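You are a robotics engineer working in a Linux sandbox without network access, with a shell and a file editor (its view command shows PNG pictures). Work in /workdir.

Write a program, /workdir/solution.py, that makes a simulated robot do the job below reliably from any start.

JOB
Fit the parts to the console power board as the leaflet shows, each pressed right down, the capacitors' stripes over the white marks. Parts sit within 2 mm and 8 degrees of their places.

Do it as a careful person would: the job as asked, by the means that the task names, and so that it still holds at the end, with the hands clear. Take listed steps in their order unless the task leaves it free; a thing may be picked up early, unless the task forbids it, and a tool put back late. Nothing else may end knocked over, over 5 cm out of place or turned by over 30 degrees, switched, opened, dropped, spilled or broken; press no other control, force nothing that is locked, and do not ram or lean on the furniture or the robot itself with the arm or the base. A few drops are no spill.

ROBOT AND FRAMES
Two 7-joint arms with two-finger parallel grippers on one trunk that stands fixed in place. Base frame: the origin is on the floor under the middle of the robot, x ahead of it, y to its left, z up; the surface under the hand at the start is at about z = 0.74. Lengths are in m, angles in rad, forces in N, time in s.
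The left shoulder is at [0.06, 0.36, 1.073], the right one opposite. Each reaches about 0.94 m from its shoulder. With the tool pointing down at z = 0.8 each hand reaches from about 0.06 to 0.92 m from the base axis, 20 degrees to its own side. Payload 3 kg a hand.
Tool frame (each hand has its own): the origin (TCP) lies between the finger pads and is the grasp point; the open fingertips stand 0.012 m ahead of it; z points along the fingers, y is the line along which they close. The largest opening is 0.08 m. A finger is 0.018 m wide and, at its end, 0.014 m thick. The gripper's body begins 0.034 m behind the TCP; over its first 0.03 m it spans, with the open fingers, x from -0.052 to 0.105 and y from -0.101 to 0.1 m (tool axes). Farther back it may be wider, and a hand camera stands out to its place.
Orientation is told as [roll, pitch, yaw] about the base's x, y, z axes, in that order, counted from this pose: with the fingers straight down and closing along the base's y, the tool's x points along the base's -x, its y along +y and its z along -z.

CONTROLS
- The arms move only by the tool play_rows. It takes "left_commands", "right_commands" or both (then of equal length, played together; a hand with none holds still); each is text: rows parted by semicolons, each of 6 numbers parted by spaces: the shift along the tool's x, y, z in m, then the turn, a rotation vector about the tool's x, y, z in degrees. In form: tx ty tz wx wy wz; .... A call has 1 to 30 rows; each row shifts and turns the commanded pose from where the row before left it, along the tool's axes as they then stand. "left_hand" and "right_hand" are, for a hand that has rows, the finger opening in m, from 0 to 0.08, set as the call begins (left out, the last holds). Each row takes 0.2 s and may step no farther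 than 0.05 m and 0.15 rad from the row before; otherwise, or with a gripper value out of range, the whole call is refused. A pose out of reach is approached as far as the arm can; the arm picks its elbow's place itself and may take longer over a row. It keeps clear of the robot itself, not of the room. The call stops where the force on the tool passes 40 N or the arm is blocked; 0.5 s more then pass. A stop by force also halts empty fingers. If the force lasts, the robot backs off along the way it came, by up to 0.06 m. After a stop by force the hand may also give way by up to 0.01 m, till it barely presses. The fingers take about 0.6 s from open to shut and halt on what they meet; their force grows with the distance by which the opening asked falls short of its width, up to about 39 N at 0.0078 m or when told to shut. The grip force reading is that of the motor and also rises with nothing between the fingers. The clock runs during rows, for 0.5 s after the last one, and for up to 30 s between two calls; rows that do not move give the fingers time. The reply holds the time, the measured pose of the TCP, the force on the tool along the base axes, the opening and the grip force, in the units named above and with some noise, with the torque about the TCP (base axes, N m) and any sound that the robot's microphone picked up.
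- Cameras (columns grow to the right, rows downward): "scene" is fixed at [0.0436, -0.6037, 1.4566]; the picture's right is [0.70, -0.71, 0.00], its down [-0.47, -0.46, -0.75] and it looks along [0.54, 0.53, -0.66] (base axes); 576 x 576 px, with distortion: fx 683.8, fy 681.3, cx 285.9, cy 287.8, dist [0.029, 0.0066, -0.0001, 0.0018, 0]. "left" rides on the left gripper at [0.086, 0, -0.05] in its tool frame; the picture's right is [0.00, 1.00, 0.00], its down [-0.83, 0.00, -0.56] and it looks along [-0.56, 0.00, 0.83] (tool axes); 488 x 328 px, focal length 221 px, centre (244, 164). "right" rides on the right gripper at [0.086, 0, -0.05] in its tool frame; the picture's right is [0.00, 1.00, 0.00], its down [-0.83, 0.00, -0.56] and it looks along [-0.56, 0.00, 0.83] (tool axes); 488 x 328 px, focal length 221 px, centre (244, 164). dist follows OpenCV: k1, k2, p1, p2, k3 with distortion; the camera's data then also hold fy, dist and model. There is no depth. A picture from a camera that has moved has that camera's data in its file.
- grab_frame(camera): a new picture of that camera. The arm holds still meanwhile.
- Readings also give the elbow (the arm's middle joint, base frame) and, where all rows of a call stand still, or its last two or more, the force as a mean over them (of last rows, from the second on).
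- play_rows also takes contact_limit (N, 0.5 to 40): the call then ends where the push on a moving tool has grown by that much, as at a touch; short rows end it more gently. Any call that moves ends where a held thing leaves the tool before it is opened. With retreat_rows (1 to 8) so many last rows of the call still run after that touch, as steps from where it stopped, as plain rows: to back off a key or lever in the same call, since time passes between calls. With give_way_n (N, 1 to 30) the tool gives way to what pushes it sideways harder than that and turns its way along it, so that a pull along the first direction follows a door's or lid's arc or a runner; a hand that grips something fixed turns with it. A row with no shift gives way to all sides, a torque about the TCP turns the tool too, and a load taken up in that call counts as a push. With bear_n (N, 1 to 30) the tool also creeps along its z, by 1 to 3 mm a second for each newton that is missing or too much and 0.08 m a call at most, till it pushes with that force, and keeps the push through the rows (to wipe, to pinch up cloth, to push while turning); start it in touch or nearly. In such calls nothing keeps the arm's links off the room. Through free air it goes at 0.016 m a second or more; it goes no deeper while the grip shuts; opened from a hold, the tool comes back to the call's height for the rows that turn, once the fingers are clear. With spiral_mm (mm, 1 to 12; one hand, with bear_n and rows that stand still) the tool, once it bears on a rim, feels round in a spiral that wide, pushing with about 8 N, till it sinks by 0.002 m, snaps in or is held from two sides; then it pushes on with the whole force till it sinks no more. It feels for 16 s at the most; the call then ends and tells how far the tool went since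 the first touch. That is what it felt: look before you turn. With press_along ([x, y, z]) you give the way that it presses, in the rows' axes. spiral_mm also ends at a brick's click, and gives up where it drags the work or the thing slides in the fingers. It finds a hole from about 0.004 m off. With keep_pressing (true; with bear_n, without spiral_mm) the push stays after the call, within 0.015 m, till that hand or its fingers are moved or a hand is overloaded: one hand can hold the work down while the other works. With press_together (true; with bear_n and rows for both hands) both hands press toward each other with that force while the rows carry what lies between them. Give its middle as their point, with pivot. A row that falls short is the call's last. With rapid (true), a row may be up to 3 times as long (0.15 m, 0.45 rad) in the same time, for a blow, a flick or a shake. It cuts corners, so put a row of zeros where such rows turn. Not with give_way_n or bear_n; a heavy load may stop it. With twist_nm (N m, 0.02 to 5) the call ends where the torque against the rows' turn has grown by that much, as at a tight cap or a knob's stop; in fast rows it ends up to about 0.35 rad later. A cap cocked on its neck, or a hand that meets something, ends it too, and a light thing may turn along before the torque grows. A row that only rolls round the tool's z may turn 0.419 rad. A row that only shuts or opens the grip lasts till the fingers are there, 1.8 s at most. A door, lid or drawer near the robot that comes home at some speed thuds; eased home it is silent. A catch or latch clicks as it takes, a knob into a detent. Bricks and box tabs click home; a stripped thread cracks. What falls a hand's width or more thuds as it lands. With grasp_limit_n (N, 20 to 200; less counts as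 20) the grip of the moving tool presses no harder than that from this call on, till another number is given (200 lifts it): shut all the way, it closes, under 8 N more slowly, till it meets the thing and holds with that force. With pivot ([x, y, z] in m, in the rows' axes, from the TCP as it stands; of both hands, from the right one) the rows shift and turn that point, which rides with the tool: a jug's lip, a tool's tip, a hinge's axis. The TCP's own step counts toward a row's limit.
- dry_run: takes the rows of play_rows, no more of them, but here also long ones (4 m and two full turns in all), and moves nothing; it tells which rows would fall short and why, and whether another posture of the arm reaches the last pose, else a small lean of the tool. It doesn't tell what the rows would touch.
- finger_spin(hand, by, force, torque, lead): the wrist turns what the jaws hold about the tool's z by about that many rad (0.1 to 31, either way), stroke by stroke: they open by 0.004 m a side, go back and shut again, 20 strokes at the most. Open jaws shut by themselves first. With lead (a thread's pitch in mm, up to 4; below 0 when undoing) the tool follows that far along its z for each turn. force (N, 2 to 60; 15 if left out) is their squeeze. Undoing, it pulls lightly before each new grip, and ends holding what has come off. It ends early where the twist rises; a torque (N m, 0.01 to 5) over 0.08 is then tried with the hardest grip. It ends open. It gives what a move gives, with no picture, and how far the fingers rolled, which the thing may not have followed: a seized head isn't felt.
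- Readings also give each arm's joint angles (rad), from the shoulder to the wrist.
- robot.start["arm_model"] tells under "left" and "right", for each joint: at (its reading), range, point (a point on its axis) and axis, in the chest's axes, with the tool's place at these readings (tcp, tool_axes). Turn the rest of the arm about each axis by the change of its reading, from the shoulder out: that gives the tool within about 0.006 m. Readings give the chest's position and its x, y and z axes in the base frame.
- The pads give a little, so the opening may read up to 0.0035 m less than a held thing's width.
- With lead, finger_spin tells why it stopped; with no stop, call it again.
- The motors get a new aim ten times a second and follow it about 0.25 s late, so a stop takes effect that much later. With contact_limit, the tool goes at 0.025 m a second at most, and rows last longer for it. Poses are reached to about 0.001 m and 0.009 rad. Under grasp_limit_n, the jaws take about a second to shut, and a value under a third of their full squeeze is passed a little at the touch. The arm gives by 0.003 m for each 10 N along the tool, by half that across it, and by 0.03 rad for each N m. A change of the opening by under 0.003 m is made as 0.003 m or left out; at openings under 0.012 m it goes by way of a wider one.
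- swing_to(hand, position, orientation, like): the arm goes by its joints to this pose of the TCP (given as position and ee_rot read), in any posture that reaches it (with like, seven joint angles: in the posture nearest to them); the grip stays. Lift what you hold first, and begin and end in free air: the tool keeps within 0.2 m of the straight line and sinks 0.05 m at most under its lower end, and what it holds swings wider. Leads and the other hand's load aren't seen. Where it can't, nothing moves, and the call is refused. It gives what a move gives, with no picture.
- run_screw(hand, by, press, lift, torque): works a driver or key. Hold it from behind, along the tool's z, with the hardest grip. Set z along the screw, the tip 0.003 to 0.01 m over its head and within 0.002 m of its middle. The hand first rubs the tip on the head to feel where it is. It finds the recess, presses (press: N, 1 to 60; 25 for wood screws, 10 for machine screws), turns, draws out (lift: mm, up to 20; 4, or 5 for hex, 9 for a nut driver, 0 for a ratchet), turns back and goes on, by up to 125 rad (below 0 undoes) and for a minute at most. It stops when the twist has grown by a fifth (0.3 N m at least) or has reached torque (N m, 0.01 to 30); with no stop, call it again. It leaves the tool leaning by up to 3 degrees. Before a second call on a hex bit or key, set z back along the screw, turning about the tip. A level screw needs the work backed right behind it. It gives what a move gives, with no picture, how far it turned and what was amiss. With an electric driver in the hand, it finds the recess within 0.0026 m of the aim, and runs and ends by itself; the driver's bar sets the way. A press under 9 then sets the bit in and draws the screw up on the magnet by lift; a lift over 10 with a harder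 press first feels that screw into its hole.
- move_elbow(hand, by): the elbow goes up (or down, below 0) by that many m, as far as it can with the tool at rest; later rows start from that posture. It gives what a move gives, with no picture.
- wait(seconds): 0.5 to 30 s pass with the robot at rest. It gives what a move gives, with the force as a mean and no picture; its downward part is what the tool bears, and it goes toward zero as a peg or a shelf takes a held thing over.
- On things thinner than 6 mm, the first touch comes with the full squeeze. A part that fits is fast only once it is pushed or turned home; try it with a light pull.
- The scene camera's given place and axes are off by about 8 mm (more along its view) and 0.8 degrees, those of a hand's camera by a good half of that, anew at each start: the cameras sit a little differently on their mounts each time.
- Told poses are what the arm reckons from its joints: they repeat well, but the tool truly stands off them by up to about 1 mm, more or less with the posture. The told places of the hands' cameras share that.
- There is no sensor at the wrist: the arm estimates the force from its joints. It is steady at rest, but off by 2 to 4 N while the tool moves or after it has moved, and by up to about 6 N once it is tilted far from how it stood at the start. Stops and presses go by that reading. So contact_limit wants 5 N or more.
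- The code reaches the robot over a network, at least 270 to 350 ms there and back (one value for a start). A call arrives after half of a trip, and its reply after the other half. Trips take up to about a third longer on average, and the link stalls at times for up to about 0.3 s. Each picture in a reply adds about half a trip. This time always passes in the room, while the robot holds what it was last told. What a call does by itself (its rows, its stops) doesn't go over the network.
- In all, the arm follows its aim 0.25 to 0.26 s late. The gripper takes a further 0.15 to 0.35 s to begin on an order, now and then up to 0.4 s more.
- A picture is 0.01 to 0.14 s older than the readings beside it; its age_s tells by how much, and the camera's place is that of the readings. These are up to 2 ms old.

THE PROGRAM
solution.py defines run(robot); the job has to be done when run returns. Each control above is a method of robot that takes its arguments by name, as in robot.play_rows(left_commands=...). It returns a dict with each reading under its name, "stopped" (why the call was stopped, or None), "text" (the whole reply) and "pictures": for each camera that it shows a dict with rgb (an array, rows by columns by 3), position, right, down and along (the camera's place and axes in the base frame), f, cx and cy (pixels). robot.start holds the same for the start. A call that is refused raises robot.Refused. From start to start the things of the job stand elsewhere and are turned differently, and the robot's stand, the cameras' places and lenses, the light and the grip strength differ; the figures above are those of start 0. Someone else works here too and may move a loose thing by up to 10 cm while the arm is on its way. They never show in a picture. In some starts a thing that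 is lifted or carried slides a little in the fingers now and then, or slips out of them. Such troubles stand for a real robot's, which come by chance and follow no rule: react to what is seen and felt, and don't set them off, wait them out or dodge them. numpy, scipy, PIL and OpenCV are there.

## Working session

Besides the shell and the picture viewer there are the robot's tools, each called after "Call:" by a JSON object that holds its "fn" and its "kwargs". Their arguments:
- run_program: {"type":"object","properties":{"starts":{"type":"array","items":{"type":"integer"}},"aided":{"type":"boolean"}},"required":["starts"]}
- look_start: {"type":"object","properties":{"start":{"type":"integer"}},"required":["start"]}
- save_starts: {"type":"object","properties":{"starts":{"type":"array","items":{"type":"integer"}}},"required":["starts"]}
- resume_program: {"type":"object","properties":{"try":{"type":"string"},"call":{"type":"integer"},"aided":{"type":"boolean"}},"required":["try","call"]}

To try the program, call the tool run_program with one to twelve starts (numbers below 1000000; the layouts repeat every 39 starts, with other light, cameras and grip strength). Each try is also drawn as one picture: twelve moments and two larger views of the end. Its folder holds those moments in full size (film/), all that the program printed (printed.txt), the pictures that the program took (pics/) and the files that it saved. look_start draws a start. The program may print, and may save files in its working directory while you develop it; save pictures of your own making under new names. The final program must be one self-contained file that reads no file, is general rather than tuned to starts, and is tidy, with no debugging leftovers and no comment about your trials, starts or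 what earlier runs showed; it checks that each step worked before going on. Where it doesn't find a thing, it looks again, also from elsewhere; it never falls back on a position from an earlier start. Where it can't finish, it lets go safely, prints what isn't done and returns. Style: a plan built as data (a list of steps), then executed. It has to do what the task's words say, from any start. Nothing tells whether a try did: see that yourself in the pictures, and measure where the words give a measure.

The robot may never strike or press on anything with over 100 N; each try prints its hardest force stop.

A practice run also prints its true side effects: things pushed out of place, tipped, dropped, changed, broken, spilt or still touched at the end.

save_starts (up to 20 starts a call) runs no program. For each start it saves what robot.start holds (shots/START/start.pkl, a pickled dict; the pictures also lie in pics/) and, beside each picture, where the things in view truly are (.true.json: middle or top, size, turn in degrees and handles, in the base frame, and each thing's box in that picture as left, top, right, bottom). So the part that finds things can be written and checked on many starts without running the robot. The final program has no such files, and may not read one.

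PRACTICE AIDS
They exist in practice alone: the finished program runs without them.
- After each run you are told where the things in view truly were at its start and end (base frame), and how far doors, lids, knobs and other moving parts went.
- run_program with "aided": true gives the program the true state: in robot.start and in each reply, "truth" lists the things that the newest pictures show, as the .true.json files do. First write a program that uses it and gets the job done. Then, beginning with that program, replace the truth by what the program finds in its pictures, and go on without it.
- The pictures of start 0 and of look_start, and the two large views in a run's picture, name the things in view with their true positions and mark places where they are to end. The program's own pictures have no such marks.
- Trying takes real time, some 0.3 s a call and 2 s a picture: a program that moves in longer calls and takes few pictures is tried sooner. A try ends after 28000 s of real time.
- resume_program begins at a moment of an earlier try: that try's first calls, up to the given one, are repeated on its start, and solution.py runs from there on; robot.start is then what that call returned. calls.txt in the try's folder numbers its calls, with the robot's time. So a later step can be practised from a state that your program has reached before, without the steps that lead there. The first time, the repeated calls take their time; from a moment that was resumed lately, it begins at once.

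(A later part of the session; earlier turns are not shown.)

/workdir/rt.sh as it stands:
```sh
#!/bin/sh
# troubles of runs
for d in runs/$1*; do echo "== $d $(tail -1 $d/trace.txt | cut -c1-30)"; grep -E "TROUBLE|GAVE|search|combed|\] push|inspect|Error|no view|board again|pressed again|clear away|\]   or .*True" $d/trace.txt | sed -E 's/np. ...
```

Call:
{"fn": "run_program", "kwargs": {"starts": [173,175,183,182,189,190,172,177,179,181,193,158], "aided": true}}

```text
start 173: the program ran to its end; ended at 1813 s after 880 calls; force stops 0; side effects: none; picture: runs/039_start173/film.png
truly, at the start (base frame, m): mains connector middle [0.531, 0.361, 0.749], turned -101.0 degrees; disc varistor middle [0.365, 0.23, 0.763], turned -90.0 degrees; film capacitor middle [0.554, -0.267, 0.753], turned 43.0 degrees; copper choke middle [0.423, 0.318, 0.758], turned 122.0 degrees; bridge rectifier middle [0.365, -0.15, 0.763], turned 90.0 degrees; large capacitor middle [0.382, 0.193, 0.759], turned -144.0 degrees; large capacitor middle [0.423, -0.265, 0.759], turned -87.0 degrees; transistor heat sink middle [0.268, 0.047, 0.754], turned -175.0 degrees; transformer middle [0.37, -0.305, 0.765], turned -81.0 degrees; small capacitor middle [0.54, 0.202, 0.756], turned 168.0 degrees; small capacitor middle [0.487, -0.173, 0.756], turned 13.0 degrees; small capacitor middle [0.36, 0.065, 0.756], turned 51.0 degrees; output connector middle [0.349, -0.253, 0.755], turned 3.0 degrees; leaflet middle [0.68, 0.01, 0.873], turned -90.0 degrees; console power board middle [0.465, 0.01, 0.757], turned -90.0 degrees; green job tray middle [0.425, 0.01, 0.767], turned -90.0 degrees
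truly, at the end (base frame, m): mains connector middle [0.431, 0.106, 0.771], turned -90.0 degrees; disc varistor middle [0.469, 0.1, 0.772], turned -90.0 degrees; film capacitor middle [0.505, 0.098, 0.772], turned -90.0 degrees; copper choke middle [0.503, 0.054, 0.775], turned -90.0 degrees; bridge rectifier middle [0.467, 0.054, 0.772], turned -90.0 degrees; large capacitor middle [0.431, 0.027, 0.781], turned -90.0 degrees; large capacitor middle [0.431, 0.064, 0.781], turned -90.0 degrees; transistor heat sink middle [0.509, -0.002, 0.779], turned -90.0 degrees; transformer middle [0.461, -0.016, 0.777], turned -90.0 degrees; small capacitor middle [0.433, -0.058, 0.775], turned -90.0 degrees; small capacitor middle [0.468, -0.058, 0.775], turned -90.0 degrees; small capacitor middle [0.501, -0.058, 0.775], turned -90.0 degrees; output connector middle [0.467, -0.09, 0.769], turned -90.0 degrees; white parts box inner wall middle [0.372, -0.7, 0.741], turned to 0.0 degrees (shut 90.0, open 0.0); white parts box left front ear middle [0.481, -0.748, 0.741], turned to -0.0 degrees (shut 90.0, open 0.0); white parts box wall top middle [0.372, -0.725, 0.741], turned to -0.0 degrees (shut 90.0, open 0.0)
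truly, parts that move: white parts box inner wall turns from 90 (shut) to 0 (open) degrees: 0 at the start, 0 to 0 on the way, 0 at the end; white parts box left front ear turns from 90 (shut) to 0 (open) degrees: -0 at the start, -0 to -0 on the way, -0 at the end; white parts box wall top turns from 90 (shut) to 0 (open) degrees: -0 at the start, -0 to -0 on the way, -0 at the end

start 175: the program ran to its end; ended at 1350 s after 697 calls; force stops 0; side effects: none; picture: runs/039_start175/film.png
truly, at the start (base frame, m): mains connector middle [0.532, 0.349, 0.754], turned 86.0 degrees; disc varistor middle [0.415, 0.23, 0.763], turned -90.0 degrees; film capacitor middle [0.581, -0.288, 0.753], turned -91.0 degrees; copper choke middle [0.482, 0.328, 0.758], turned 15.0 degrees; bridge rectifier middle [0.415, -0.15, 0.763], turned 90.0 degrees; large capacitor middle [0.433, 0.222, 0.759], turned 178.0 degrees; large capacitor middle [0.505, -0.246, 0.759], turned -33.0 degrees; transistor heat sink middle [0.349, 0.047, 0.756], turned -4.0 degrees; transformer middle [0.38, -0.004, 0.765], turned 128.0 degrees; small capacitor middle [0.515, 0.24, 0.756], turned 178.0 degrees; small capacitor middle [0.547, -0.171, 0.756], turned 75.0 degrees; small capacitor middle [0.399, 0.117, 0.756], turned 96.0 degrees; output connector middle [0.46, -0.164, 0.757], turned -179.0 degrees; leaflet middle [0.73, 0.01, 0.873], turned -90.0 degrees; console power board middle [0.515, 0.01, 0.757], turned -90.0 degrees; green job tray middle [0.475, 0.01, 0.767], turned -90.0 degrees
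truly, at the end (base frame, m): mains connector middle [0.482, 0.106, 0.771], turned -90.0 degrees; disc varistor middle [0.52, 0.1, 0.773], turned -90.0 degrees; film capacitor middle [0.556, 0.098, 0.772], turned -90.0 degrees; copper choke middle [0.554, 0.054, 0.775], turned -90.0 degrees; bridge rectifier middle [0.518, 0.054, 0.772], turned -90.0 degrees; large capacitor middle [0.482, 0.026, 0.781], turned -90.0 degrees; large capacitor middle [0.481, 0.064, 0.781], turned -90.0 degrees; transistor heat sink middle [0.56, -0.002, 0.779], turned -90.0 degrees; transformer middle [0.512, -0.016, 0.777], turned -90.0 degrees; small capacitor middle [0.484, -0.058, 0.775], turned -90.0 degrees; small capacitor middle [0.552, -0.058, 0.775], turned -90.0 degrees; small capacitor middle [0.518, -0.058, 0.775], turned -90.0 degrees; output connector middle [0.518, -0.09, 0.77], turned -90.0 degrees; white parts box inner wall middle [0.422, -0.7, 0.741], turned to 0.0 degrees (shut 90.0, open 0.0); white parts box wall top middle [0.422, -0.725, 0.741], turned to -0.0 degrees (shut 90.0, open 0.0); white parts box left front ear middle [0.531, -0.748, 0.741], turned to -0.0 degrees (shut 90.0, open 0.0)
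truly, parts that move: white parts box inner wall turns from 90 (shut) to 0 (open) degrees: 0 at the start, 0 to 0 on the way, 0 at the end; white parts box wall top turns from 90 (shut) to 0 (open) degrees: -0 at the start, -0 to -0 on the way, -0 at the end; white parts box left front ear turns from 90 (shut) to 0 (open) degrees: -0 at the start, -0 to -0 on the way, -0 at the end

start 183: the program ran to its end; ended at 1385 s after 712 calls; force stops 0; side effects: none; picture: runs/039_start183/film.png
truly, at the start (base frame, m): mains connector middle [0.381, 0.185, 0.757], turned -163.0 degrees; disc varistor middle [0.365, 0.13, 0.763], turned -90.0 degrees; film capacitor middle [0.505, -0.282, 0.753], turned -179.0 degrees; copper choke middle [0.344, -0.045, 0.758], turned -109.0 degrees; bridge rectifier middle [0.365, -0.25, 0.763], turned 90.0 degrees; large capacitor middle [0.455, 0.237, 0.759], turned -46.0 degrees; large capacitor middle [0.461, -0.284, 0.759], turned -88.0 degrees; transistor heat sink middle [0.29, 0.088, 0.756], turned -134.0 degrees; transformer middle [0.541, -0.374, 0.765], turned 126.0 degrees; small capacitor middle [0.543, 0.234, 0.756], turned -85.0 degrees; small capacitor middle [0.551, -0.259, 0.756], turned -113.0 degrees; small capacitor middle [0.413, 0.049, 0.757], turned -111.0 degrees; output connector middle [0.259, -0.184, 0.75], turned 168.0 degrees; leaflet middle [0.68, -0.09, 0.873], turned -90.0 degrees; console power board middle [0.465, -0.09, 0.757], turned -90.0 degrees; green job tray middle [0.425, -0.09, 0.767], turned -90.0 degrees
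truly, at the end (base frame, m): mains connector middle [0.431, 0.006, 0.77], turned -90.0 degrees; disc varistor middle [0.469, 0.0, 0.772], turned -90.0 degrees; film capacitor middle [0.505, -0.002, 0.772], turned -90.0 degrees; copper choke middle [0.503, -0.046, 0.775], turned -90.0 degrees; bridge rectifier middle [0.467, -0.046, 0.772], turned -90.0 degrees; large capacitor middle [0.432, -0.036, 0.781], turned -90.0 degrees; large capacitor middle [0.431, -0.074, 0.781], turned -90.0 degrees; transistor heat sink middle [0.51, -0.102, 0.779], turned -90.0 degrees; transformer middle [0.461, -0.116, 0.777], turned -90.0 degrees; small capacitor middle [0.467, -0.158, 0.775], turned -90.0 degrees; small capacitor middle [0.502, -0.158, 0.775], turned -90.0 degrees; small capacitor middle [0.433, -0.158, 0.775], turned -90.0 degrees; output connector middle [0.468, -0.19, 0.77], turned -90.0 degrees; leaflet middle [0.68, -0.09, 0.873], turned -90.0 degrees; console power board middle [0.465, -0.09, 0.757], turned -90.0 degrees

start 182: the program ran to its end; ended at 1467 s after 765 calls; force stops 0; side effects: none; picture: runs/039_start182/film.png
truly, at the start (base frame, m): mains connector middle [0.507, 0.167, 0.757], turned -53.0 degrees; disc varistor middle [0.565, 0.23, 0.763], turned -90.0 degrees; film capacitor middle [0.758, -0.273, 0.753], turned 25.0 degrees; copper choke middle [0.744, 0.195, 0.758], turned -22.0 degrees; bridge rectifier middle [0.565, -0.15, 0.763], turned 90.0 degrees; large capacitor middle [0.599, 0.25, 0.759], turned -169.0 degrees; large capacitor middle [0.609, -0.212, 0.759], turned 0.0 degrees; transistor heat sink middle [0.63, 0.329, 0.756], turned -106.0 degrees; transformer middle [0.501, -0.264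, 0.765], turned 139.0 degrees; small capacitor middle [0.685, 0.25, 0.756], turned -86.0 degrees; small capacitor middle [0.699, -0.188, 0.756], turned -120.0 degrees; small capacitor middle [0.521, 0.086, 0.756], turned -41.0 degrees; output connector middle [0.719, -0.246, 0.755], turned 167.0 degrees; console power board middle [0.665, 0.01, 0.757], turned -90.0 degrees; green job tray middle [0.625, 0.01, 0.767], turned -90.0 degrees; leaflet middle [0.88, 0.01, 0.873], turned -90.0 degrees
truly, at the end (base frame, m): mains connector middle [0.631, 0.105, 0.77], turned -90.0 degrees; disc varistor middle [0.669, 0.099, 0.772], turned -90.0 degrees; film capacitor middle [0.705, 0.097, 0.772], turned -90.0 degrees; copper choke middle [0.703, 0.053, 0.775], turned -90.0 degrees; bridge rectifier middle [0.667, 0.053, 0.772], turned -90.0 degrees; large capacitor middle [0.631, 0.064, 0.781], turned -90.0 degrees; large capacitor middle [0.631, 0.026, 0.781], turned -90.0 degrees; transistor heat sink middle [0.709, -0.003, 0.779], turned -90.0 degrees; transformer middle [0.661, -0.017, 0.777], turned -90.0 degrees; small capacitor middle [0.7, -0.059, 0.775], turned -90.0 degrees; small capacitor middle [0.632, -0.059, 0.775], turned -90.0 degrees; small capacitor middle [0.667, -0.059, 0.775], turned -90.0 degrees; output connector middle [0.666, -0.091, 0.769], turned -90.0 degrees; white parts box inner wall middle [0.572, -0.699, 0.741], turned to 0.0 degrees (shut 90.0, open 0.0); white parts box wall top middle [0.572, -0.725, 0.741], turned to -0.0 degrees (shut 90.0, open 0.0); white parts box right front ear middle [0.463, -0.748, 0.741], turned to -0.0 degrees (shut 90.0, open 0.0)
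truly, parts that move: white parts box inner wall turns from 90 (shut) to 0 (open) degrees: 0 at the start, 0 to 0 on the way, 0 at the end; white parts box wall top turns from 90 (shut) to 0 (open) degrees: -0 at the start, -0 to -0 on the way, -0 at the end; white parts box right front ear turns from 90 (shut) to 0 (open) degrees: -0 at the start, -0 to -0 on the way, -0 at the end

start 189: the program ran to its end; ended at 1281 s after 672 calls; force stops 0; side effects: none; picture: runs/039_start189/film.png
truly, at the start (base frame, m): mains connector middle [0.352, 0.118, 0.757], turned 132.0 degrees; disc varistor middle [0.415, 0.23, 0.763], turned -90.0 degrees; film capacitor middle [0.535, -0.278, 0.753], turned 3.0 degrees; copper choke middle [0.385, -0.065, 0.758], turned 131.0 degrees; bridge rectifier middle [0.415, -0.15, 0.763], turned 90.0 degrees; large capacitor middle [0.499, 0.195, 0.759], turned -105.0 degrees; large capacitor middle [0.465, -0.186, 0.76], turned -97.0 degrees; transistor heat sink middle [0.328, 0.232, 0.756], turned -145.0 degrees; transformer middle [0.628, -0.272, 0.762], turned 36.0 degrees; small capacitor middle [0.579, 0.245, 0.756], turned 1.0 degrees; small capacitor middle [0.555, -0.15, 0.766], turned -90.0 degrees; small capacitor middle [0.38, 0.184, 0.756], turned 14.0 degrees; output connector middle [0.454, -0.305, 0.755], turned -72.0 degrees; leaflet middle [0.732, -0.006, 0.873], turned -89.0 degrees; console power board middle [0.515, 0.01, 0.757], turned -90.0 degrees; green job tray middle [0.475, 0.01, 0.767], turned -90.0 degrees
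truly, at the end (base frame, m): mains connector middle [0.481, 0.105, 0.771], turned -90.0 degrees; disc varistor middle [0.519, 0.098, 0.772], turned -90.0 degrees; film capacitor middle [0.555, 0.096, 0.772], turned -90.0 degrees; copper choke middle [0.553, 0.052, 0.775], turned -90.0 degrees; bridge rectifier middle [0.517, 0.053, 0.772], turned -90.0 degrees; large capacitor middle [0.481, 0.063, 0.781], turned -90.0 degrees; large capacitor middle [0.481, 0.024, 0.781], turned -90.0 degrees; transistor heat sink middle [0.559, -0.004, 0.778], turned -90.0 degrees; transformer middle [0.511, -0.018, 0.777], turned -90.0 degrees; small capacitor middle [0.483, -0.059, 0.775], turned -90.0 degrees; small capacitor middle [0.517, -0.06, 0.775], turned -90.0 degrees; small capacitor middle [0.55, -0.06, 0.775], turned -90.0 degrees; output connector middle [0.516, -0.092, 0.77], turned -90.0 degrees; white parts box inner wall middle [0.422, -0.7, 0.741], turned to 0.0 degrees (shut 90.0, open 0.0); white parts box wall top middle [0.422, -0.725, 0.741], turned to -0.0 degrees (shut 90.0, open 0.0); white parts box left front ear middle [0.531, -0.748, 0.741], turned to -0.0 degrees (shut 90.0, open 0.0)
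truly, parts that move: white parts box inner wall turns from 90 (shut) to 0 (open) degrees: 0 at the start, 0 to 0 on the way, 0 at the end; white parts box wall top turns from 90 (shut) to 0 (open) degrees: -0 at the start, -0 to -0 on the way, -0 at the end; white parts box front wall turns from 90 (shut) to 0 (open) degrees: -0 at the start, -0 to -0 on the way, -0 at the end; white parts box left front ear turns from 90 (shut) to 0 (open) degrees: -0 at the start, -0 to -0 on the way, -0 at the end

start 190: the program ran to its end; ended at 1627 s after 804 calls; force stops 0; side effects: none; picture: runs/039_start190/film.png
truly, at the start (base frame, m): mains connector middle [0.425, 0.112, 0.757], turned 27.0 degrees; disc varistor middle [0.465, 0.23, 0.763], turned -90.0 degrees; film capacitor middle [0.619, -0.243, 0.753], turned 24.0 degrees; copper choke middle [0.649, 0.204, 0.758], turned 20.0 degrees; bridge rectifier middle [0.465, -0.15, 0.763], turned 90.0 degrees; large capacitor middle [0.5, 0.2, 0.759], turned -112.0 degrees; large capacitor middle [0.543, -0.291, 0.759], turned -108.0 degrees; transistor heat sink middle [0.603, 0.333, 0.756], turned -138.0 degrees; transformer middle [0.457, -0.082, 0.765], turned -139.0 degrees; small capacitor middle [0.584, 0.231, 0.756], turned 180.0 degrees; small capacitor middle [0.637, -0.134, 0.756], turned 61.0 degrees; small capacitor middle [0.438, 0.185, 0.756], turned 147.0 degrees; output connector middle [0.412, -0.254, 0.755], turned 168.0 degrees; console power board middle [0.565, 0.01, 0.757], turned -90.0 degrees; leaflet middle [0.78, 0.01, 0.873], turned -90.0 degrees; green job tray middle [0.525, 0.01, 0.767], turned -90.0 degrees
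truly, at the end (base frame, m): mains connector middle [0.531, 0.106, 0.77], turned -90.0 degrees; disc varistor middle [0.569, 0.1, 0.772], turned -90.0 degrees; film capacitor middle [0.605, 0.098, 0.772], turned -90.0 degrees; copper choke middle [0.603, 0.054, 0.775], turned 90.0 degrees; bridge rectifier middle [0.567, 0.054, 0.772], turned -90.0 degrees; large capacitor middle [0.531, 0.026, 0.781], turned -90.0 degrees; large capacitor middle [0.531, 0.064, 0.781], turned -90.0 degrees; transistor heat sink middle [0.609, -0.002, 0.779], turned -90.0 degrees; transformer middle [0.561, -0.016, 0.777], turned -90.0 degrees; small capacitor middle [0.533, -0.058, 0.775], turned -90.0 degrees; small capacitor middle [0.567, -0.058, 0.775], turned -90.0 degrees; small capacitor middle [0.601, -0.058, 0.775], turned -90.0 degrees; output connector middle [0.567, -0.09, 0.77], turned -90.0 degrees; white parts box inner wall middle [0.472, -0.7, 0.741], turned to 0.0 degrees (shut 90.0, open 0.0); white parts box wall top middle [0.472, -0.725, 0.741], turned to -0.0 degrees (shut 90.0, open 0.0); white parts box front wall middle [0.472, -0.751, 0.741], turned to -0.0 degrees (shut 90.0, open 0.0)
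truly, parts that move: white parts box inner wall turns from 90 (shut) to 0 (open) degrees: 0 at the start, 0 to 0 on the way, 0 at the end; white parts box wall top turns from 90 (shut) to 0 (open) degrees: -0 at the start, -0 to -0 on the way, -0 at the end; white parts box front wall turns from 90 (shut) to 0 (open) degrees: -0 at the start, -0 to -0 on the way, -0 at the end

start 172: the program ran to its end; ended at 1245 s after 631 calls; force stops 0; side effects: power choke on the floor; picture: runs/039_start172/film.png
truly, at the start (base frame, m): mains connector middle [0.399, 0.038, 0.757], turned 11.0 degrees; disc varistor middle [0.415, 0.23, 0.763], turned -90.0 degrees; film capacitor middle [0.606, -0.259, 0.753], turned 25.0 degrees; copper choke middle [0.452, 0.15, 0.758], turned -3.0 degrees; bridge rectifier middle [0.415, -0.15, 0.763], turned 90.0 degrees; large capacitor middle [0.45, 0.247, 0.759], turned -11.0 degrees; large capacitor middle [0.534, -0.253, 0.759], turned -37.0 degrees; transistor heat sink middle [0.392, -0.094, 0.756], turned 72.0 degrees; transformer middle [0.334, -0.202, 0.765], turned -103.0 degrees; small capacitor middle [0.607, 0.218, 0.756], turned 12.0 degrees; small capacitor middle [0.608, -0.158, 0.756], turned -12.0 degrees; small capacitor middle [0.395, 0.116, 0.756], turned 20.0 degrees; output connector middle [0.362, -0.252, 0.755], turned -135.0 degrees; leaflet middle [0.73, 0.01, 0.873], turned -90.0 degrees; console power board middle [0.515, 0.01, 0.757], turned -90.0 degrees; green job tray middle [0.475, 0.01, 0.767], turned -90.0 degrees
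truly, at the end (base frame, m): mains connector middle [0.481, 0.106, 0.77], turned -90.0 degrees; disc varistor middle [0.519, 0.1, 0.773], turned -90.0 degrees; film capacitor middle [0.555, 0.098, 0.772], turned 90.0 degrees; bridge rectifier middle [0.517, 0.054, 0.772], turned -90.0 degrees; large capacitor middle [0.451, 0.246, 0.759], turned -40.0 degrees; large capacitor middle [0.533, -0.252, 0.759], turned 147.0 degrees; transistor heat sink middle [0.392, -0.094, 0.756], turned 72.0 degrees; transformer middle [0.334, -0.202, 0.765], turned -103.0 degrees; small capacitor middle [0.608, 0.219, 0.756], turned 79.0 degrees; small capacitor middle [0.609, -0.157, 0.756], turned 24.0 degrees; small capacitor middle [0.396, 0.117, 0.756], turned 78.0 degrees; output connector middle [0.518, -0.09, 0.769], turned -90.0 degrees; white parts box inner wall middle [0.422, -0.7, 0.741], turned to 0.0 degrees (shut 90.0, open 0.0); white parts box wall top middle [0.422, -0.725, 0.741], turned to -0.0 degrees (shut 90.0, open 0.0); white parts box left front ear middle [0.531, -0.749, 0.741], turned to -0.0 degrees (shut 90.0, open 0.0); white parts box front wall middle [0.422, -0.751, 0.741], turned to -0.0 degrees (shut 90.0, open 0.0)
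truly, parts that move: white parts box inner wall turns from 90 (shut) to 0 (open) degrees: 0 at the start, 0 to 0 on the way, 0 at the end; white parts box wall top turns from 90 (shut) to 0 (open) degrees: -0 at the start, -0 to -0 on the way, -0 at the end; white parts box left front ear turns from 90 (shut) to 0 (open) degrees: -0 at the start, -0 to -0 on the way, -0 at the end; white parts box front wall turns from 90 (shut) to 0 (open) degrees: -0 at the start, -0 to -0 on the way, -0 at the end
Stopped, as the copper choke for L1 is nowhere to be seen. Not fitted: L1, T1, C5, C4, C6, Q1, C2, C3.

start 177: the program ran to its end; ended at 1445 s after 715 calls; force stops 0; side effects: none; picture: runs/039_start177/film.png
truly, at the start (base frame, m): mains connector middle [0.455, 0.035, 0.757], turned -48.0 degrees; disc varistor middle [0.515, 0.18, 0.763], turned -90.0 degrees; film capacitor middle [0.702, -0.337, 0.753], turned -15.0 degrees; copper choke middle [0.512, 0.272, 0.758], turned -148.0 degrees; bridge rectifier middle [0.515, -0.2, 0.763], turned 90.0 degrees; large capacitor middle [0.585, 0.18, 0.771], turned -90.0 degrees; large capacitor middle [0.607, -0.318, 0.759], turned -144.0 degrees; transistor heat sink middle [0.506, 0.063, 0.756], turned 125.0 degrees; transformer middle [0.549, -0.196, 0.767], turned -169.0 degrees; small capacitor middle [0.675, 0.196, 0.756], turned 23.0 degrees; small capacitor middle [0.666, -0.281, 0.757], turned -90.0 degrees; small capacitor middle [0.561, 0.139, 0.756], turned -72.0 degrees; output connector middle [0.502, -0.101, 0.755], turned -10.0 degrees; console power board middle [0.615, -0.04, 0.757], turned -90.0 degrees; green job tray middle [0.575, -0.04, 0.767], turned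 -90.0 degrees; leaflet middle [0.83, -0.04, 0.873], turned -90.0 degrees
truly, at the end (base frame, m): mains connector middle [0.582, 0.056, 0.77], turned -90.0 degrees; disc varistor middle [0.62, 0.05, 0.772], turned -90.0 degrees; film capacitor middle [0.656, 0.048, 0.772], turned -90.0 degrees; copper choke middle [0.654, 0.004, 0.775], turned -90.0 degrees; bridge rectifier middle [0.618, 0.004, 0.772], turned -90.0 degrees; large capacitor middle [0.582, 0.014, 0.781], turned -90.0 degrees; large capacitor middle [0.582, -0.024, 0.781], turned -90.0 degrees; transistor heat sink middle [0.66, -0.052, 0.779], turned -90.0 degrees; transformer middle [0.612, -0.066, 0.777], turned -90.0 degrees; small capacitor middle [0.583, -0.108, 0.775], turned -90.0 degrees; small capacitor middle [0.618, -0.108, 0.775], turned -90.0 degrees; small capacitor middle [0.652, -0.108, 0.775], turned -90.0 degrees; output connector middle [0.618, -0.14, 0.77], turned -90.0 degrees; white parts box inner wall middle [0.522, -0.75, 0.741], turned to 0.0 degrees (shut 90.0, open 0.0); white parts box wall top middle [0.522, -0.775, 0.741], turned to -0.0 degrees (shut 90.0, open 0.0); white parts box front wall middle [0.522, -0.801, 0.741], turned to -0.0 degrees (shut 90.0, open 0.0)
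truly, parts that move: white parts box inner wall turns from 90 (shut) to 0 (open) degrees: 0 at the start, 0 to 0 on the way, 0 at the end; white parts box wall top turns from 90 (shut) to 0 (open) degrees: -0 at the start, -0 to -0 on the way, -0 at the end; white parts box front wall turns from 90 (shut) to 0 (open) degrees: -0 at the start, -0 to -0 on the way, -0 at the end

start 179: the program ran to its end; ended at 1194 s after 632 calls; force stops 0; side effects: none; picture: runs/039_start179/film.png
truly, at the start (base frame, m): mains connector middle [0.377, 0.26, 0.757], turned -169.0 degrees; disc varistor middle [0.465, 0.23, 0.763], turned -90.0 degrees; film capacitor middle [0.634, -0.2, 0.756], turned 85.0 degrees; copper choke middle [0.391, 0.021, 0.758], turned -6.0 degrees; bridge rectifier middle [0.465, -0.15, 0.763], turned 90.0 degrees; large capacitor middle [0.584, 0.338, 0.759], turned -158.0 degrees; large capacitor middle [0.528, -0.167, 0.771], turned 165.0 degrees; transistor heat sink middle [0.386, -0.1, 0.756], turned -12.0 degrees; transformer middle [0.652, -0.146, 0.765], turned -5.0 degrees; small capacitor middle [0.656, 0.184, 0.756], turned -65.0 degrees; small capacitor middle [0.605, -0.15, 0.766], turned -90.0 degrees; small capacitor middle [0.465, 0.17, 0.766], turned 180.0 degrees; output connector middle [0.633, -0.261, 0.755], turned 20.0 degrees; leaflet middle [0.78, 0.01, 0.873], turned -90.0 degrees; console power board middle [0.565, 0.01, 0.757], turned -90.0 degrees; green job tray middle [0.525, 0.01, 0.767], turned -90.0 degrees
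truly, at the end (base frame, m): mains connector middle [0.531, 0.105, 0.77], turned -90.0 degrees; disc varistor middle [0.569, 0.099, 0.772], turned -90.0 degrees; film capacitor middle [0.605, 0.097, 0.772], turned -90.0 degrees; copper choke middle [0.603, 0.054, 0.775], turned -90.0 degrees; bridge rectifier middle [0.567, 0.054, 0.772], turned -90.0 degrees; large capacitor middle [0.531, 0.025, 0.781], turned -90.0 degrees; large capacitor middle [0.532, 0.064, 0.781], turned -90.0 degrees; transistor heat sink middle [0.609, -0.003, 0.779], turned -90.0 degrees; transformer middle [0.561, -0.017, 0.776], turned -90.0 degrees; small capacitor middle [0.534, -0.059, 0.775], turned -90.0 degrees; small capacitor middle [0.567, -0.059, 0.775], turned -90.0 degrees; small capacitor middle [0.601, -0.058, 0.775], turned -90.0 degrees; output connector middle [0.568, -0.091, 0.769], turned -90.0 degrees; white parts box inner wall middle [0.472, -0.7, 0.741], turned to 0.0 degrees (shut 90.0, open 0.0); white parts box wall top middle [0.472, -0.725, 0.741], turned to -0.0 degrees (shut 90.0, open 0.0); white parts box front wall middle [0.472, -0.751, 0.741], turned to -0.0 degrees (shut 90.0, open 0.0)
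truly, parts that move: white parts box inner wall turns from 90 (shut) to 0 (open) degrees: 0 at the start, 0 to 0 on the way, 0 at the end; white parts box wall top turns from 90 (shut) to 0 (open) degrees: -0 at the start, -0 to -0 on the way, -0 at the end; white parts box front wall turns from 90 (shut) to 0 (open) degrees: -0 at the start, -0 to -0 on the way, -0 at the end

start 181: the program ran to its end; ended at 1311 s after 694 calls; force stops 0; side effects: none; picture: runs/039_start181/film.png
truly, at the start (base frame, m): mains connector middle [0.454, 0.205, 0.757], turned 41.0 degrees; disc varistor middle [0.515, 0.18, 0.763], turned -90.0 degrees; film capacitor middle [0.644, -0.321, 0.753], turned -179.0 degrees; copper choke middle [0.628, 0.274, 0.758], turned -73.0 degrees; bridge rectifier middle [0.515, -0.2, 0.763], turned 90.0 degrees; large capacitor middle [0.618, 0.156, 0.759], turned 35.0 degrees; large capacitor middle [0.578, -0.354, 0.759], turned -158.0 degrees; transistor heat sink middle [0.699, 0.13, 0.756], turned 89.0 degrees; transformer middle [0.443, -0.3, 0.765], turned 100.0 degrees; small capacitor middle [0.655, 0.18, 0.766], turned 90.0 degrees; small capacitor middle [0.682, -0.205, 0.756], turned 167.0 degrees; small capacitor middle [0.509, 0.006, 0.756], turned -79.0 degrees; output connector middle [0.426, -0.235, 0.755], turned 123.0 degrees; green job tray middle [0.575, -0.04, 0.767], turned -90.0 degrees; console power board middle [0.615, -0.04, 0.757], turned -90.0 degrees; leaflet middle [0.83, -0.04, 0.873], turned -90.0 degrees
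truly, at the end (base frame, m): mains connector middle [0.581, 0.056, 0.77], turned -90.0 degrees; disc varistor middle [0.619, 0.05, 0.772], turned -90.0 degrees; film capacitor middle [0.655, 0.048, 0.772], turned -90.0 degrees; copper choke middle [0.653, 0.004, 0.775], turned -90.0 degrees; bridge rectifier middle [0.617, 0.004, 0.772], turned -90.0 degrees; large capacitor middle [0.581, -0.024, 0.781], turned -90.0 degrees; large capacitor middle [0.581, 0.014, 0.781], turned -90.0 degrees; transistor heat sink middle [0.659, -0.052, 0.779], turned -90.0 degrees; transformer middle [0.611, -0.066, 0.777], turned -90.0 degrees; small capacitor middle [0.617, -0.108, 0.775], turned -90.0 degrees; small capacitor middle [0.583, -0.108, 0.775], turned -90.0 degrees; small capacitor middle [0.65, -0.108, 0.775], turned -90.0 degrees; output connector middle [0.616, -0.14, 0.769], turned -90.0 degrees; white parts box inner wall middle [0.522, -0.75, 0.741], turned to 0.0 degrees (shut 90.0, open 0.0); white parts box wall top middle [0.522, -0.775, 0.741], turned to -0.0 degrees (shut 90.0, open 0.0); white parts box front wall middle [0.522, -0.801, 0.741], turned to -0.0 degrees (shut 90.0, open 0.0)
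truly, parts that move: white parts box inner wall turns from 90 (shut) to 0 (open) degrees: 0 at the start, 0 to 0 on the way, 0 at the end; white parts box wall top turns from 90 (shut) to 0 (open) degrees: -0 at the start, -0 to -0 on the way, -0 at the end; white parts box front wall turns from 90 (shut) to 0 (open) degrees: -0 at the start, -0 to -0 on the way, -0 at the end

start 193: the program ran to its end; ended at 1506 s after 715 calls; force stops 0; side effects: none; picture: runs/039_start193/film.png
truly, at the start (base frame, m): mains connector middle [0.453, 0.185, 0.757], turned 104.0 degrees; disc varistor middle [0.415, 0.18, 0.763], turned -90.0 degrees; film capacitor middle [0.555, -0.26, 0.763], turned 0.0 degrees; copper choke middle [0.393, 0.01, 0.758], turned 89.0 degrees; bridge rectifier middle [0.415, -0.2, 0.763], turned 90.0 degrees; large capacitor middle [0.438, 0.238, 0.759], turned 27.0 degrees; large capacitor middle [0.477, -0.22, 0.772], turned -1.0 degrees; transistor heat sink middle [0.349, 0.207, 0.756], turned -55.0 degrees; transformer middle [0.412, 0.065, 0.765], turned 167.0 degrees; small capacitor middle [0.59, 0.304, 0.748], turned 88.0 degrees; small capacitor middle [0.602, -0.186, 0.756], turned -4.0 degrees; small capacitor middle [0.358, 0.161, 0.756], turned -4.0 degrees; console power board middle [0.515, -0.04, 0.757], turned -90.0 degrees; green job tray middle [0.475, -0.04, 0.767], turned -90.0 degrees; leaflet middle [0.73, -0.04, 0.873], turned -90.0 degrees
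truly, at the end (base frame, m): mains connector middle [0.481, 0.054, 0.771], turned -90.0 degrees; disc varistor middle [0.519, 0.048, 0.772], turned -90.0 degrees; film capacitor middle [0.555, 0.046, 0.772], turned 90.0 degrees; copper choke middle [0.553, 0.002, 0.775], turned -90.0 degrees; bridge rectifier middle [0.517, 0.002, 0.772], turned -90.0 degrees; large capacitor middle [0.481, -0.026, 0.781], turned -90.0 degrees; large capacitor middle [0.481, 0.012, 0.781], turned -90.0 degrees; transistor heat sink middle [0.559, -0.054, 0.779], turned -90.0 degrees; transformer middle [0.511, -0.068, 0.777], turned -90.0 degrees; small capacitor middle [0.551, -0.11, 0.775], turned -90.0 degrees; small capacitor middle [0.484, -0.11, 0.776], turned -90.0 degrees; small capacitor middle [0.517, -0.11, 0.775], turned -90.0 degrees; output connector middle [0.517, -0.142, 0.769], turned -90.0 degrees; white parts box inner wall middle [0.422, -0.75, 0.741], turned to 0.0 degrees (shut 90.0, open 0.0); white parts box wall top middle [0.422, -0.775, 0.741], turned to -0.0 degrees (shut 90.0, open 0.0); white parts box left front ear middle [0.531, -0.799, 0.741], turned to -0.0 degrees (shut 90.0, open 0.0)
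truly, parts that move: white parts box inner wall turns from 90 (shut) to 0 (open) degrees: 0 at the start, 0 to 0 on the way, 0 at the end; white parts box wall top turns from 90 (shut) to 0 (open) degrees: -0 at the start, -0 to -0 on the way, -0 at the end; white parts box left front ear turns from 90 (shut) to 0 (open) degrees: -0 at the start, -0 to -0 on the way, -0 at the end

start 158: the program ran to its end; ended at 1354 s after 689 calls; force stops 0; side effects: none; picture: runs/039_start158/film.png
truly, at the start (base frame, m): mains connector middle [0.408, -0.075, 0.757], turned 119.0 degrees; disc varistor middle [0.465, 0.13, 0.763], turned -90.0 degrees; film capacitor middle [0.605, -0.31, 0.763], turned 0.0 degrees; copper choke middle [0.55, 0.261, 0.75], turned -86.0 degrees; bridge rectifier middle [0.465, -0.25, 0.763], turned 90.0 degrees; large capacitor middle [0.491, 0.218, 0.759], turned 21.0 degrees; large capacitor middle [0.444, -0.325, 0.759], turned 15.0 degrees; transistor heat sink middle [0.414, 0.135, 0.756], turned 66.0 degrees; transformer middle [0.416, -0.179, 0.765], turned 109.0 degrees; small capacitor middle [0.625, 0.151, 0.756], turned 52.0 degrees; small capacitor middle [0.642, -0.267, 0.756], turned -14.0 degrees; small capacitor middle [0.354, 0.104, 0.748], turned 177.0 degrees; output connector middle [0.423, -0.235, 0.755], turned 100.0 degrees; leaflet middle [0.78, -0.09, 0.873], turned -90.0 degrees; console power board middle [0.565, -0.09, 0.757], turned -90.0 degrees; green job tray middle [0.525, -0.09, 0.767], turned -90.0 degrees
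truly, at the end (base frame, m): mains connector middle [0.531, 0.006, 0.77], turned -90.0 degrees; disc varistor middle [0.569, 0.0, 0.773], turned -90.0 degrees; film capacitor middle [0.605, -0.002, 0.772], turned 90.0 degrees; copper choke middle [0.603, -0.046, 0.775], turned -90.0 degrees; bridge rectifier middle [0.567, -0.046, 0.772], turned -90.0 degrees; large capacitor middle [0.531, -0.036, 0.781], turned -90.0 degrees; large capacitor middle [0.531, -0.074, 0.781], turned -90.0 degrees; transistor heat sink middle [0.609, -0.102, 0.779], turned -90.0 degrees; transformer middle [0.561, -0.116, 0.777], turned -90.0 degrees; small capacitor middle [0.601, -0.158, 0.775], turned -90.0 degrees; small capacitor middle [0.533, -0.158, 0.775], turned -90.0 degrees; small capacitor middle [0.567, -0.158, 0.775], turned -90.0 degrees; output connector middle [0.567, -0.19, 0.77], turned -90.0 degrees; white parts box inner wall middle [0.472, -0.799, 0.741], turned to 0.0 degrees (shut 90.0, open 0.0); console power board middle [0.565, -0.09, 0.757], turned -90.0 degrees
truly, parts that move: white parts box inner wall turns from 90 (shut) to 0 (open) degrees: 0 at the start, 0 to 0 on the way, 0 at the end
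```

```bash
cd /workdir; export OMP_NUM_THREADS=1 OPENBLAS_NUM_THREADS=1; ./rt.sh 039 200 12; ls; wc -l src/*
```

```text
== runs/039_start158 [689 1354s cpu206] end
[446] or 6.3 (True, ((-14), ([ 0., 0., -0.])), (0), (0))
[446] push right [ -4.93 -19.38 0. ] ((-14), ([ 0., -0., 0.])) 0.0 False
== runs/039_start172 [631 1245s cpu605] end
[214] TROUBLE the part slipped out of the right hand
[214] search round film capacitor [ 510.4 -136.03 747.87]
[229] push right [ 10.78 -16.85 0. ] ((75.0), ([ 0., -0., 0.])) 0.0 True
[246] push right [ 10.54 -17. 0. ] ((0.0), ([ 0., -0., 0.])) 0.0 True
[265] push right [ 10.72 -16.89 0. ] ((75.0), ([ 0., -0., 0.])) 0.0 True
[281] push right [ 10.8 -16.83 0. ] ((0.0), ([ 0., -0., 0.])) 0.0 True
[299] push right [ -3.91 -19.61 0. ] ((0.0), ([ 0., -0., 0.])) 0.0 True
[326] TROUBLE the fingers met something on their way
[436] TROUBLE the part is not where it was
[454] TROUBLE the part slipped out of the left hand
[454] search round copper choke [413.6 22.73 747.87]
[466] combed []
== runs/039_start173 [880 1813s cpu278] end
[303] TROUBLE the part is not where it was
[454] TROUBLE the part slipped out of the right hand
[454] search round small capacitor [464.7 135.47 748.07]
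[537] TROUBLE the fingers met something on their way
[639] TROUBLE the part is not where it was
[646] or 6.5 (True, ((180.0), ([ 0. , -0.26, 0. ])), (0), (0))
[646] push left [ 3.76 79.91 0. ] ((-2), ([ 0., -0., 0.])) 0.0 False
== runs/039_start175 [697 1350s cpu223] end
[405] or 6.1 (True, ((75), ([-0., -0., 0.])), (0), (0))
[405] push right [33.89 -8.76 0. ] ((-14), ([ 0., -0., 0.])) 0.0 False
[469] or 5.9 (True, ((6e-15), ([-0., 0., 0.])), (0), (0))
[469] push left [ 2.74 79.95 0. ] ((178), ([ 0., -0., 0.])) 0.0 False
== runs/039_start177 [715 1445s cpu205] end
== runs/039_start179 [632 1193s cpu164] end
[561] inspect [185. 40. 120.] 5
== runs/039_start181 [694 1311s cpu196] end
[223] TROUBLE the part is not where it was
[451] or 6.1 (True, ((-14), ([-0., -0., 0.])), (0), (0))
[451] push right [-11.54 -33.04 0. ] ((-19), ([ 0., -0., 0.])) 0.0 False
[497] TROUBLE the part has slid in the fingers
[497] inspect [-185. 40. 120.] 5
[522] TROUBLE the pins did not find their holes
[522] inspect [-185. 40. 120.] 5
== runs/039_start182 [765 1467s cpu216] end
[289] or 9.4 (True, ((-6e-15), ([ 0., 0., -0.])), (0), (0))
[289] push left [-18.4 7.84 0. ] ((-23), ([-0.1 , -0.24, 0. ])) 0.0 False
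[305] or 10.7 (True, ((-3e-15), ([ 0. , 0.26, -0. ])), (0), (0))
[468] TROUBLE the part slipped out of the left hand
[468] search round small capacitor [676.56 249.29 748.29]
[538] push right [-17.37 9.91 0. ] ((150), ([ 0., -0., 0.])) 0.0 False
== runs/039_start183 [712 1384s cpu178] end
[108] inspect [ 0. -60. 120.] 4
[196] clear away large capacitor [ 464.91 -283.42 758.47]
[225] or 11.6 (True, ((105), ([-0.25, -0.07, 0. ])), (0), (0))
[225] push right [-20. -0.43 0. ] ((1), ([ 0., -0., 0.])) 0.0 False
== runs/039_start189 [672 1280s cpu167] end
== runs/039_start190 [804 1627s cpu250] end
[223] TROUBLE the part has slid in the fingers
[223] inspect [ 0. -60. 120.] 4
[329] TROUBLE the part slipped out of the left hand
[329] search round copper choke [598.09 214.75 748.06]
[346] push left [ 6.26 34.44 0. ] ((-10), ([ 0.26, -0.05, 0. ])) 0.0 False
[515] or 6.1 (True, ((-30), ([-0., -0., 0.])), (0), (0))
[515] push left [-10.9 -16.77 0. ] ((146), ([ 0.22, -0.14, 0. ])) 0.0 False
[598] or 5.8 (True, ((-1e-15), ([ 0., 0., -0.])), (0), (0))
[598] push left [ -0.89 -34.99 0. ] ((-91), ([ 0., -0., 0.])) 0.0 False
== runs/039_start193 [715 1505s cpu242] end
[345] TROUBLE the part has slid in the fingers
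[345] inspect [ 0. -60. 120.] 4
[431] push left [49.95 -2.17 0. ] ((87), ([ 0., -0., 0.])) 0.0 False
[498] or 6.4 (True, ((-5e-15), ([-0., -0., 0.])), (0), (0))
[498] push right [ -8.85 -94.59 0. ] ((-5), ([ 0., -0., 0.])) 0.0 False
[636] inspect [-185. 40. 120.] 4
__pycache__
bd.py
build.sh
c.py
c2.py
core.py
devlib.py
ds.py
e.sh
ed.py
gb.py
harness.py
mk
mkx.py
mock.py
mon.sh
mt.sh
o1.txt
o2.txt
off.py
pics
pv.py
rp.py
rt.sh
runs
shots
sk.py
solution.py
src
st.py
start0
sv.py
t1.py
t10.py
t11.py
t12.py
t13.py
t14.py
t15.py
t16.py
t17.py
t18.py
t19.py
t2.py
t20.py
t21.py
t22.py
t23.py
t24.py
t25.py
t26.py
t27.py
t3.py
t30.py
t31.py
t32.py
t33.py
t34.py
t35.py
t36.py
t37.py
t38.py
t39.py
t4.py
t40.py
t41.py
t42.py
t43.py
t44.py
t45.py
t46.py
t47.py
t48.py
t49.py
t5.py
t50.py
t51.py
t52.py
t53.py
t54.py
t55.py
t56.py
t57.py
t58.py
t59.py
t6.py
t60.py
t61.py
t62.py
t63.py
t64.py
t65.py
t66.py
t67.py
t68.py
t7.py
t70.py
t71.py
t72.py
t73.py
t74.py
t75.py
t76.py
t77.py
t78.py
t8.py
t80.py
t81.py
t82.py
t83.py
t84.py
t85.py
t86.py
t87.py
t88.py
t89.py
t9.py
tr.sh
truth.py
v
viewparts.py
x1.py
x2.py
x3.py
x4.py
x5.py
xb.py
xr.py
    22 src/00_head.py
    68 src/10_geom.py
   200 src/20_models.py
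   201 src/30_board.py
   233 src/40_fit.py
   153 src/50_search.py
    98 src/60_solids.py
   265 src/65_arms.py
   406 src/70_bench.py
   415 src/75_grasps.py
   228 src/80_work.py
   492 src/85_fitter.py
    29 src/99_run.py
  2810 total
```

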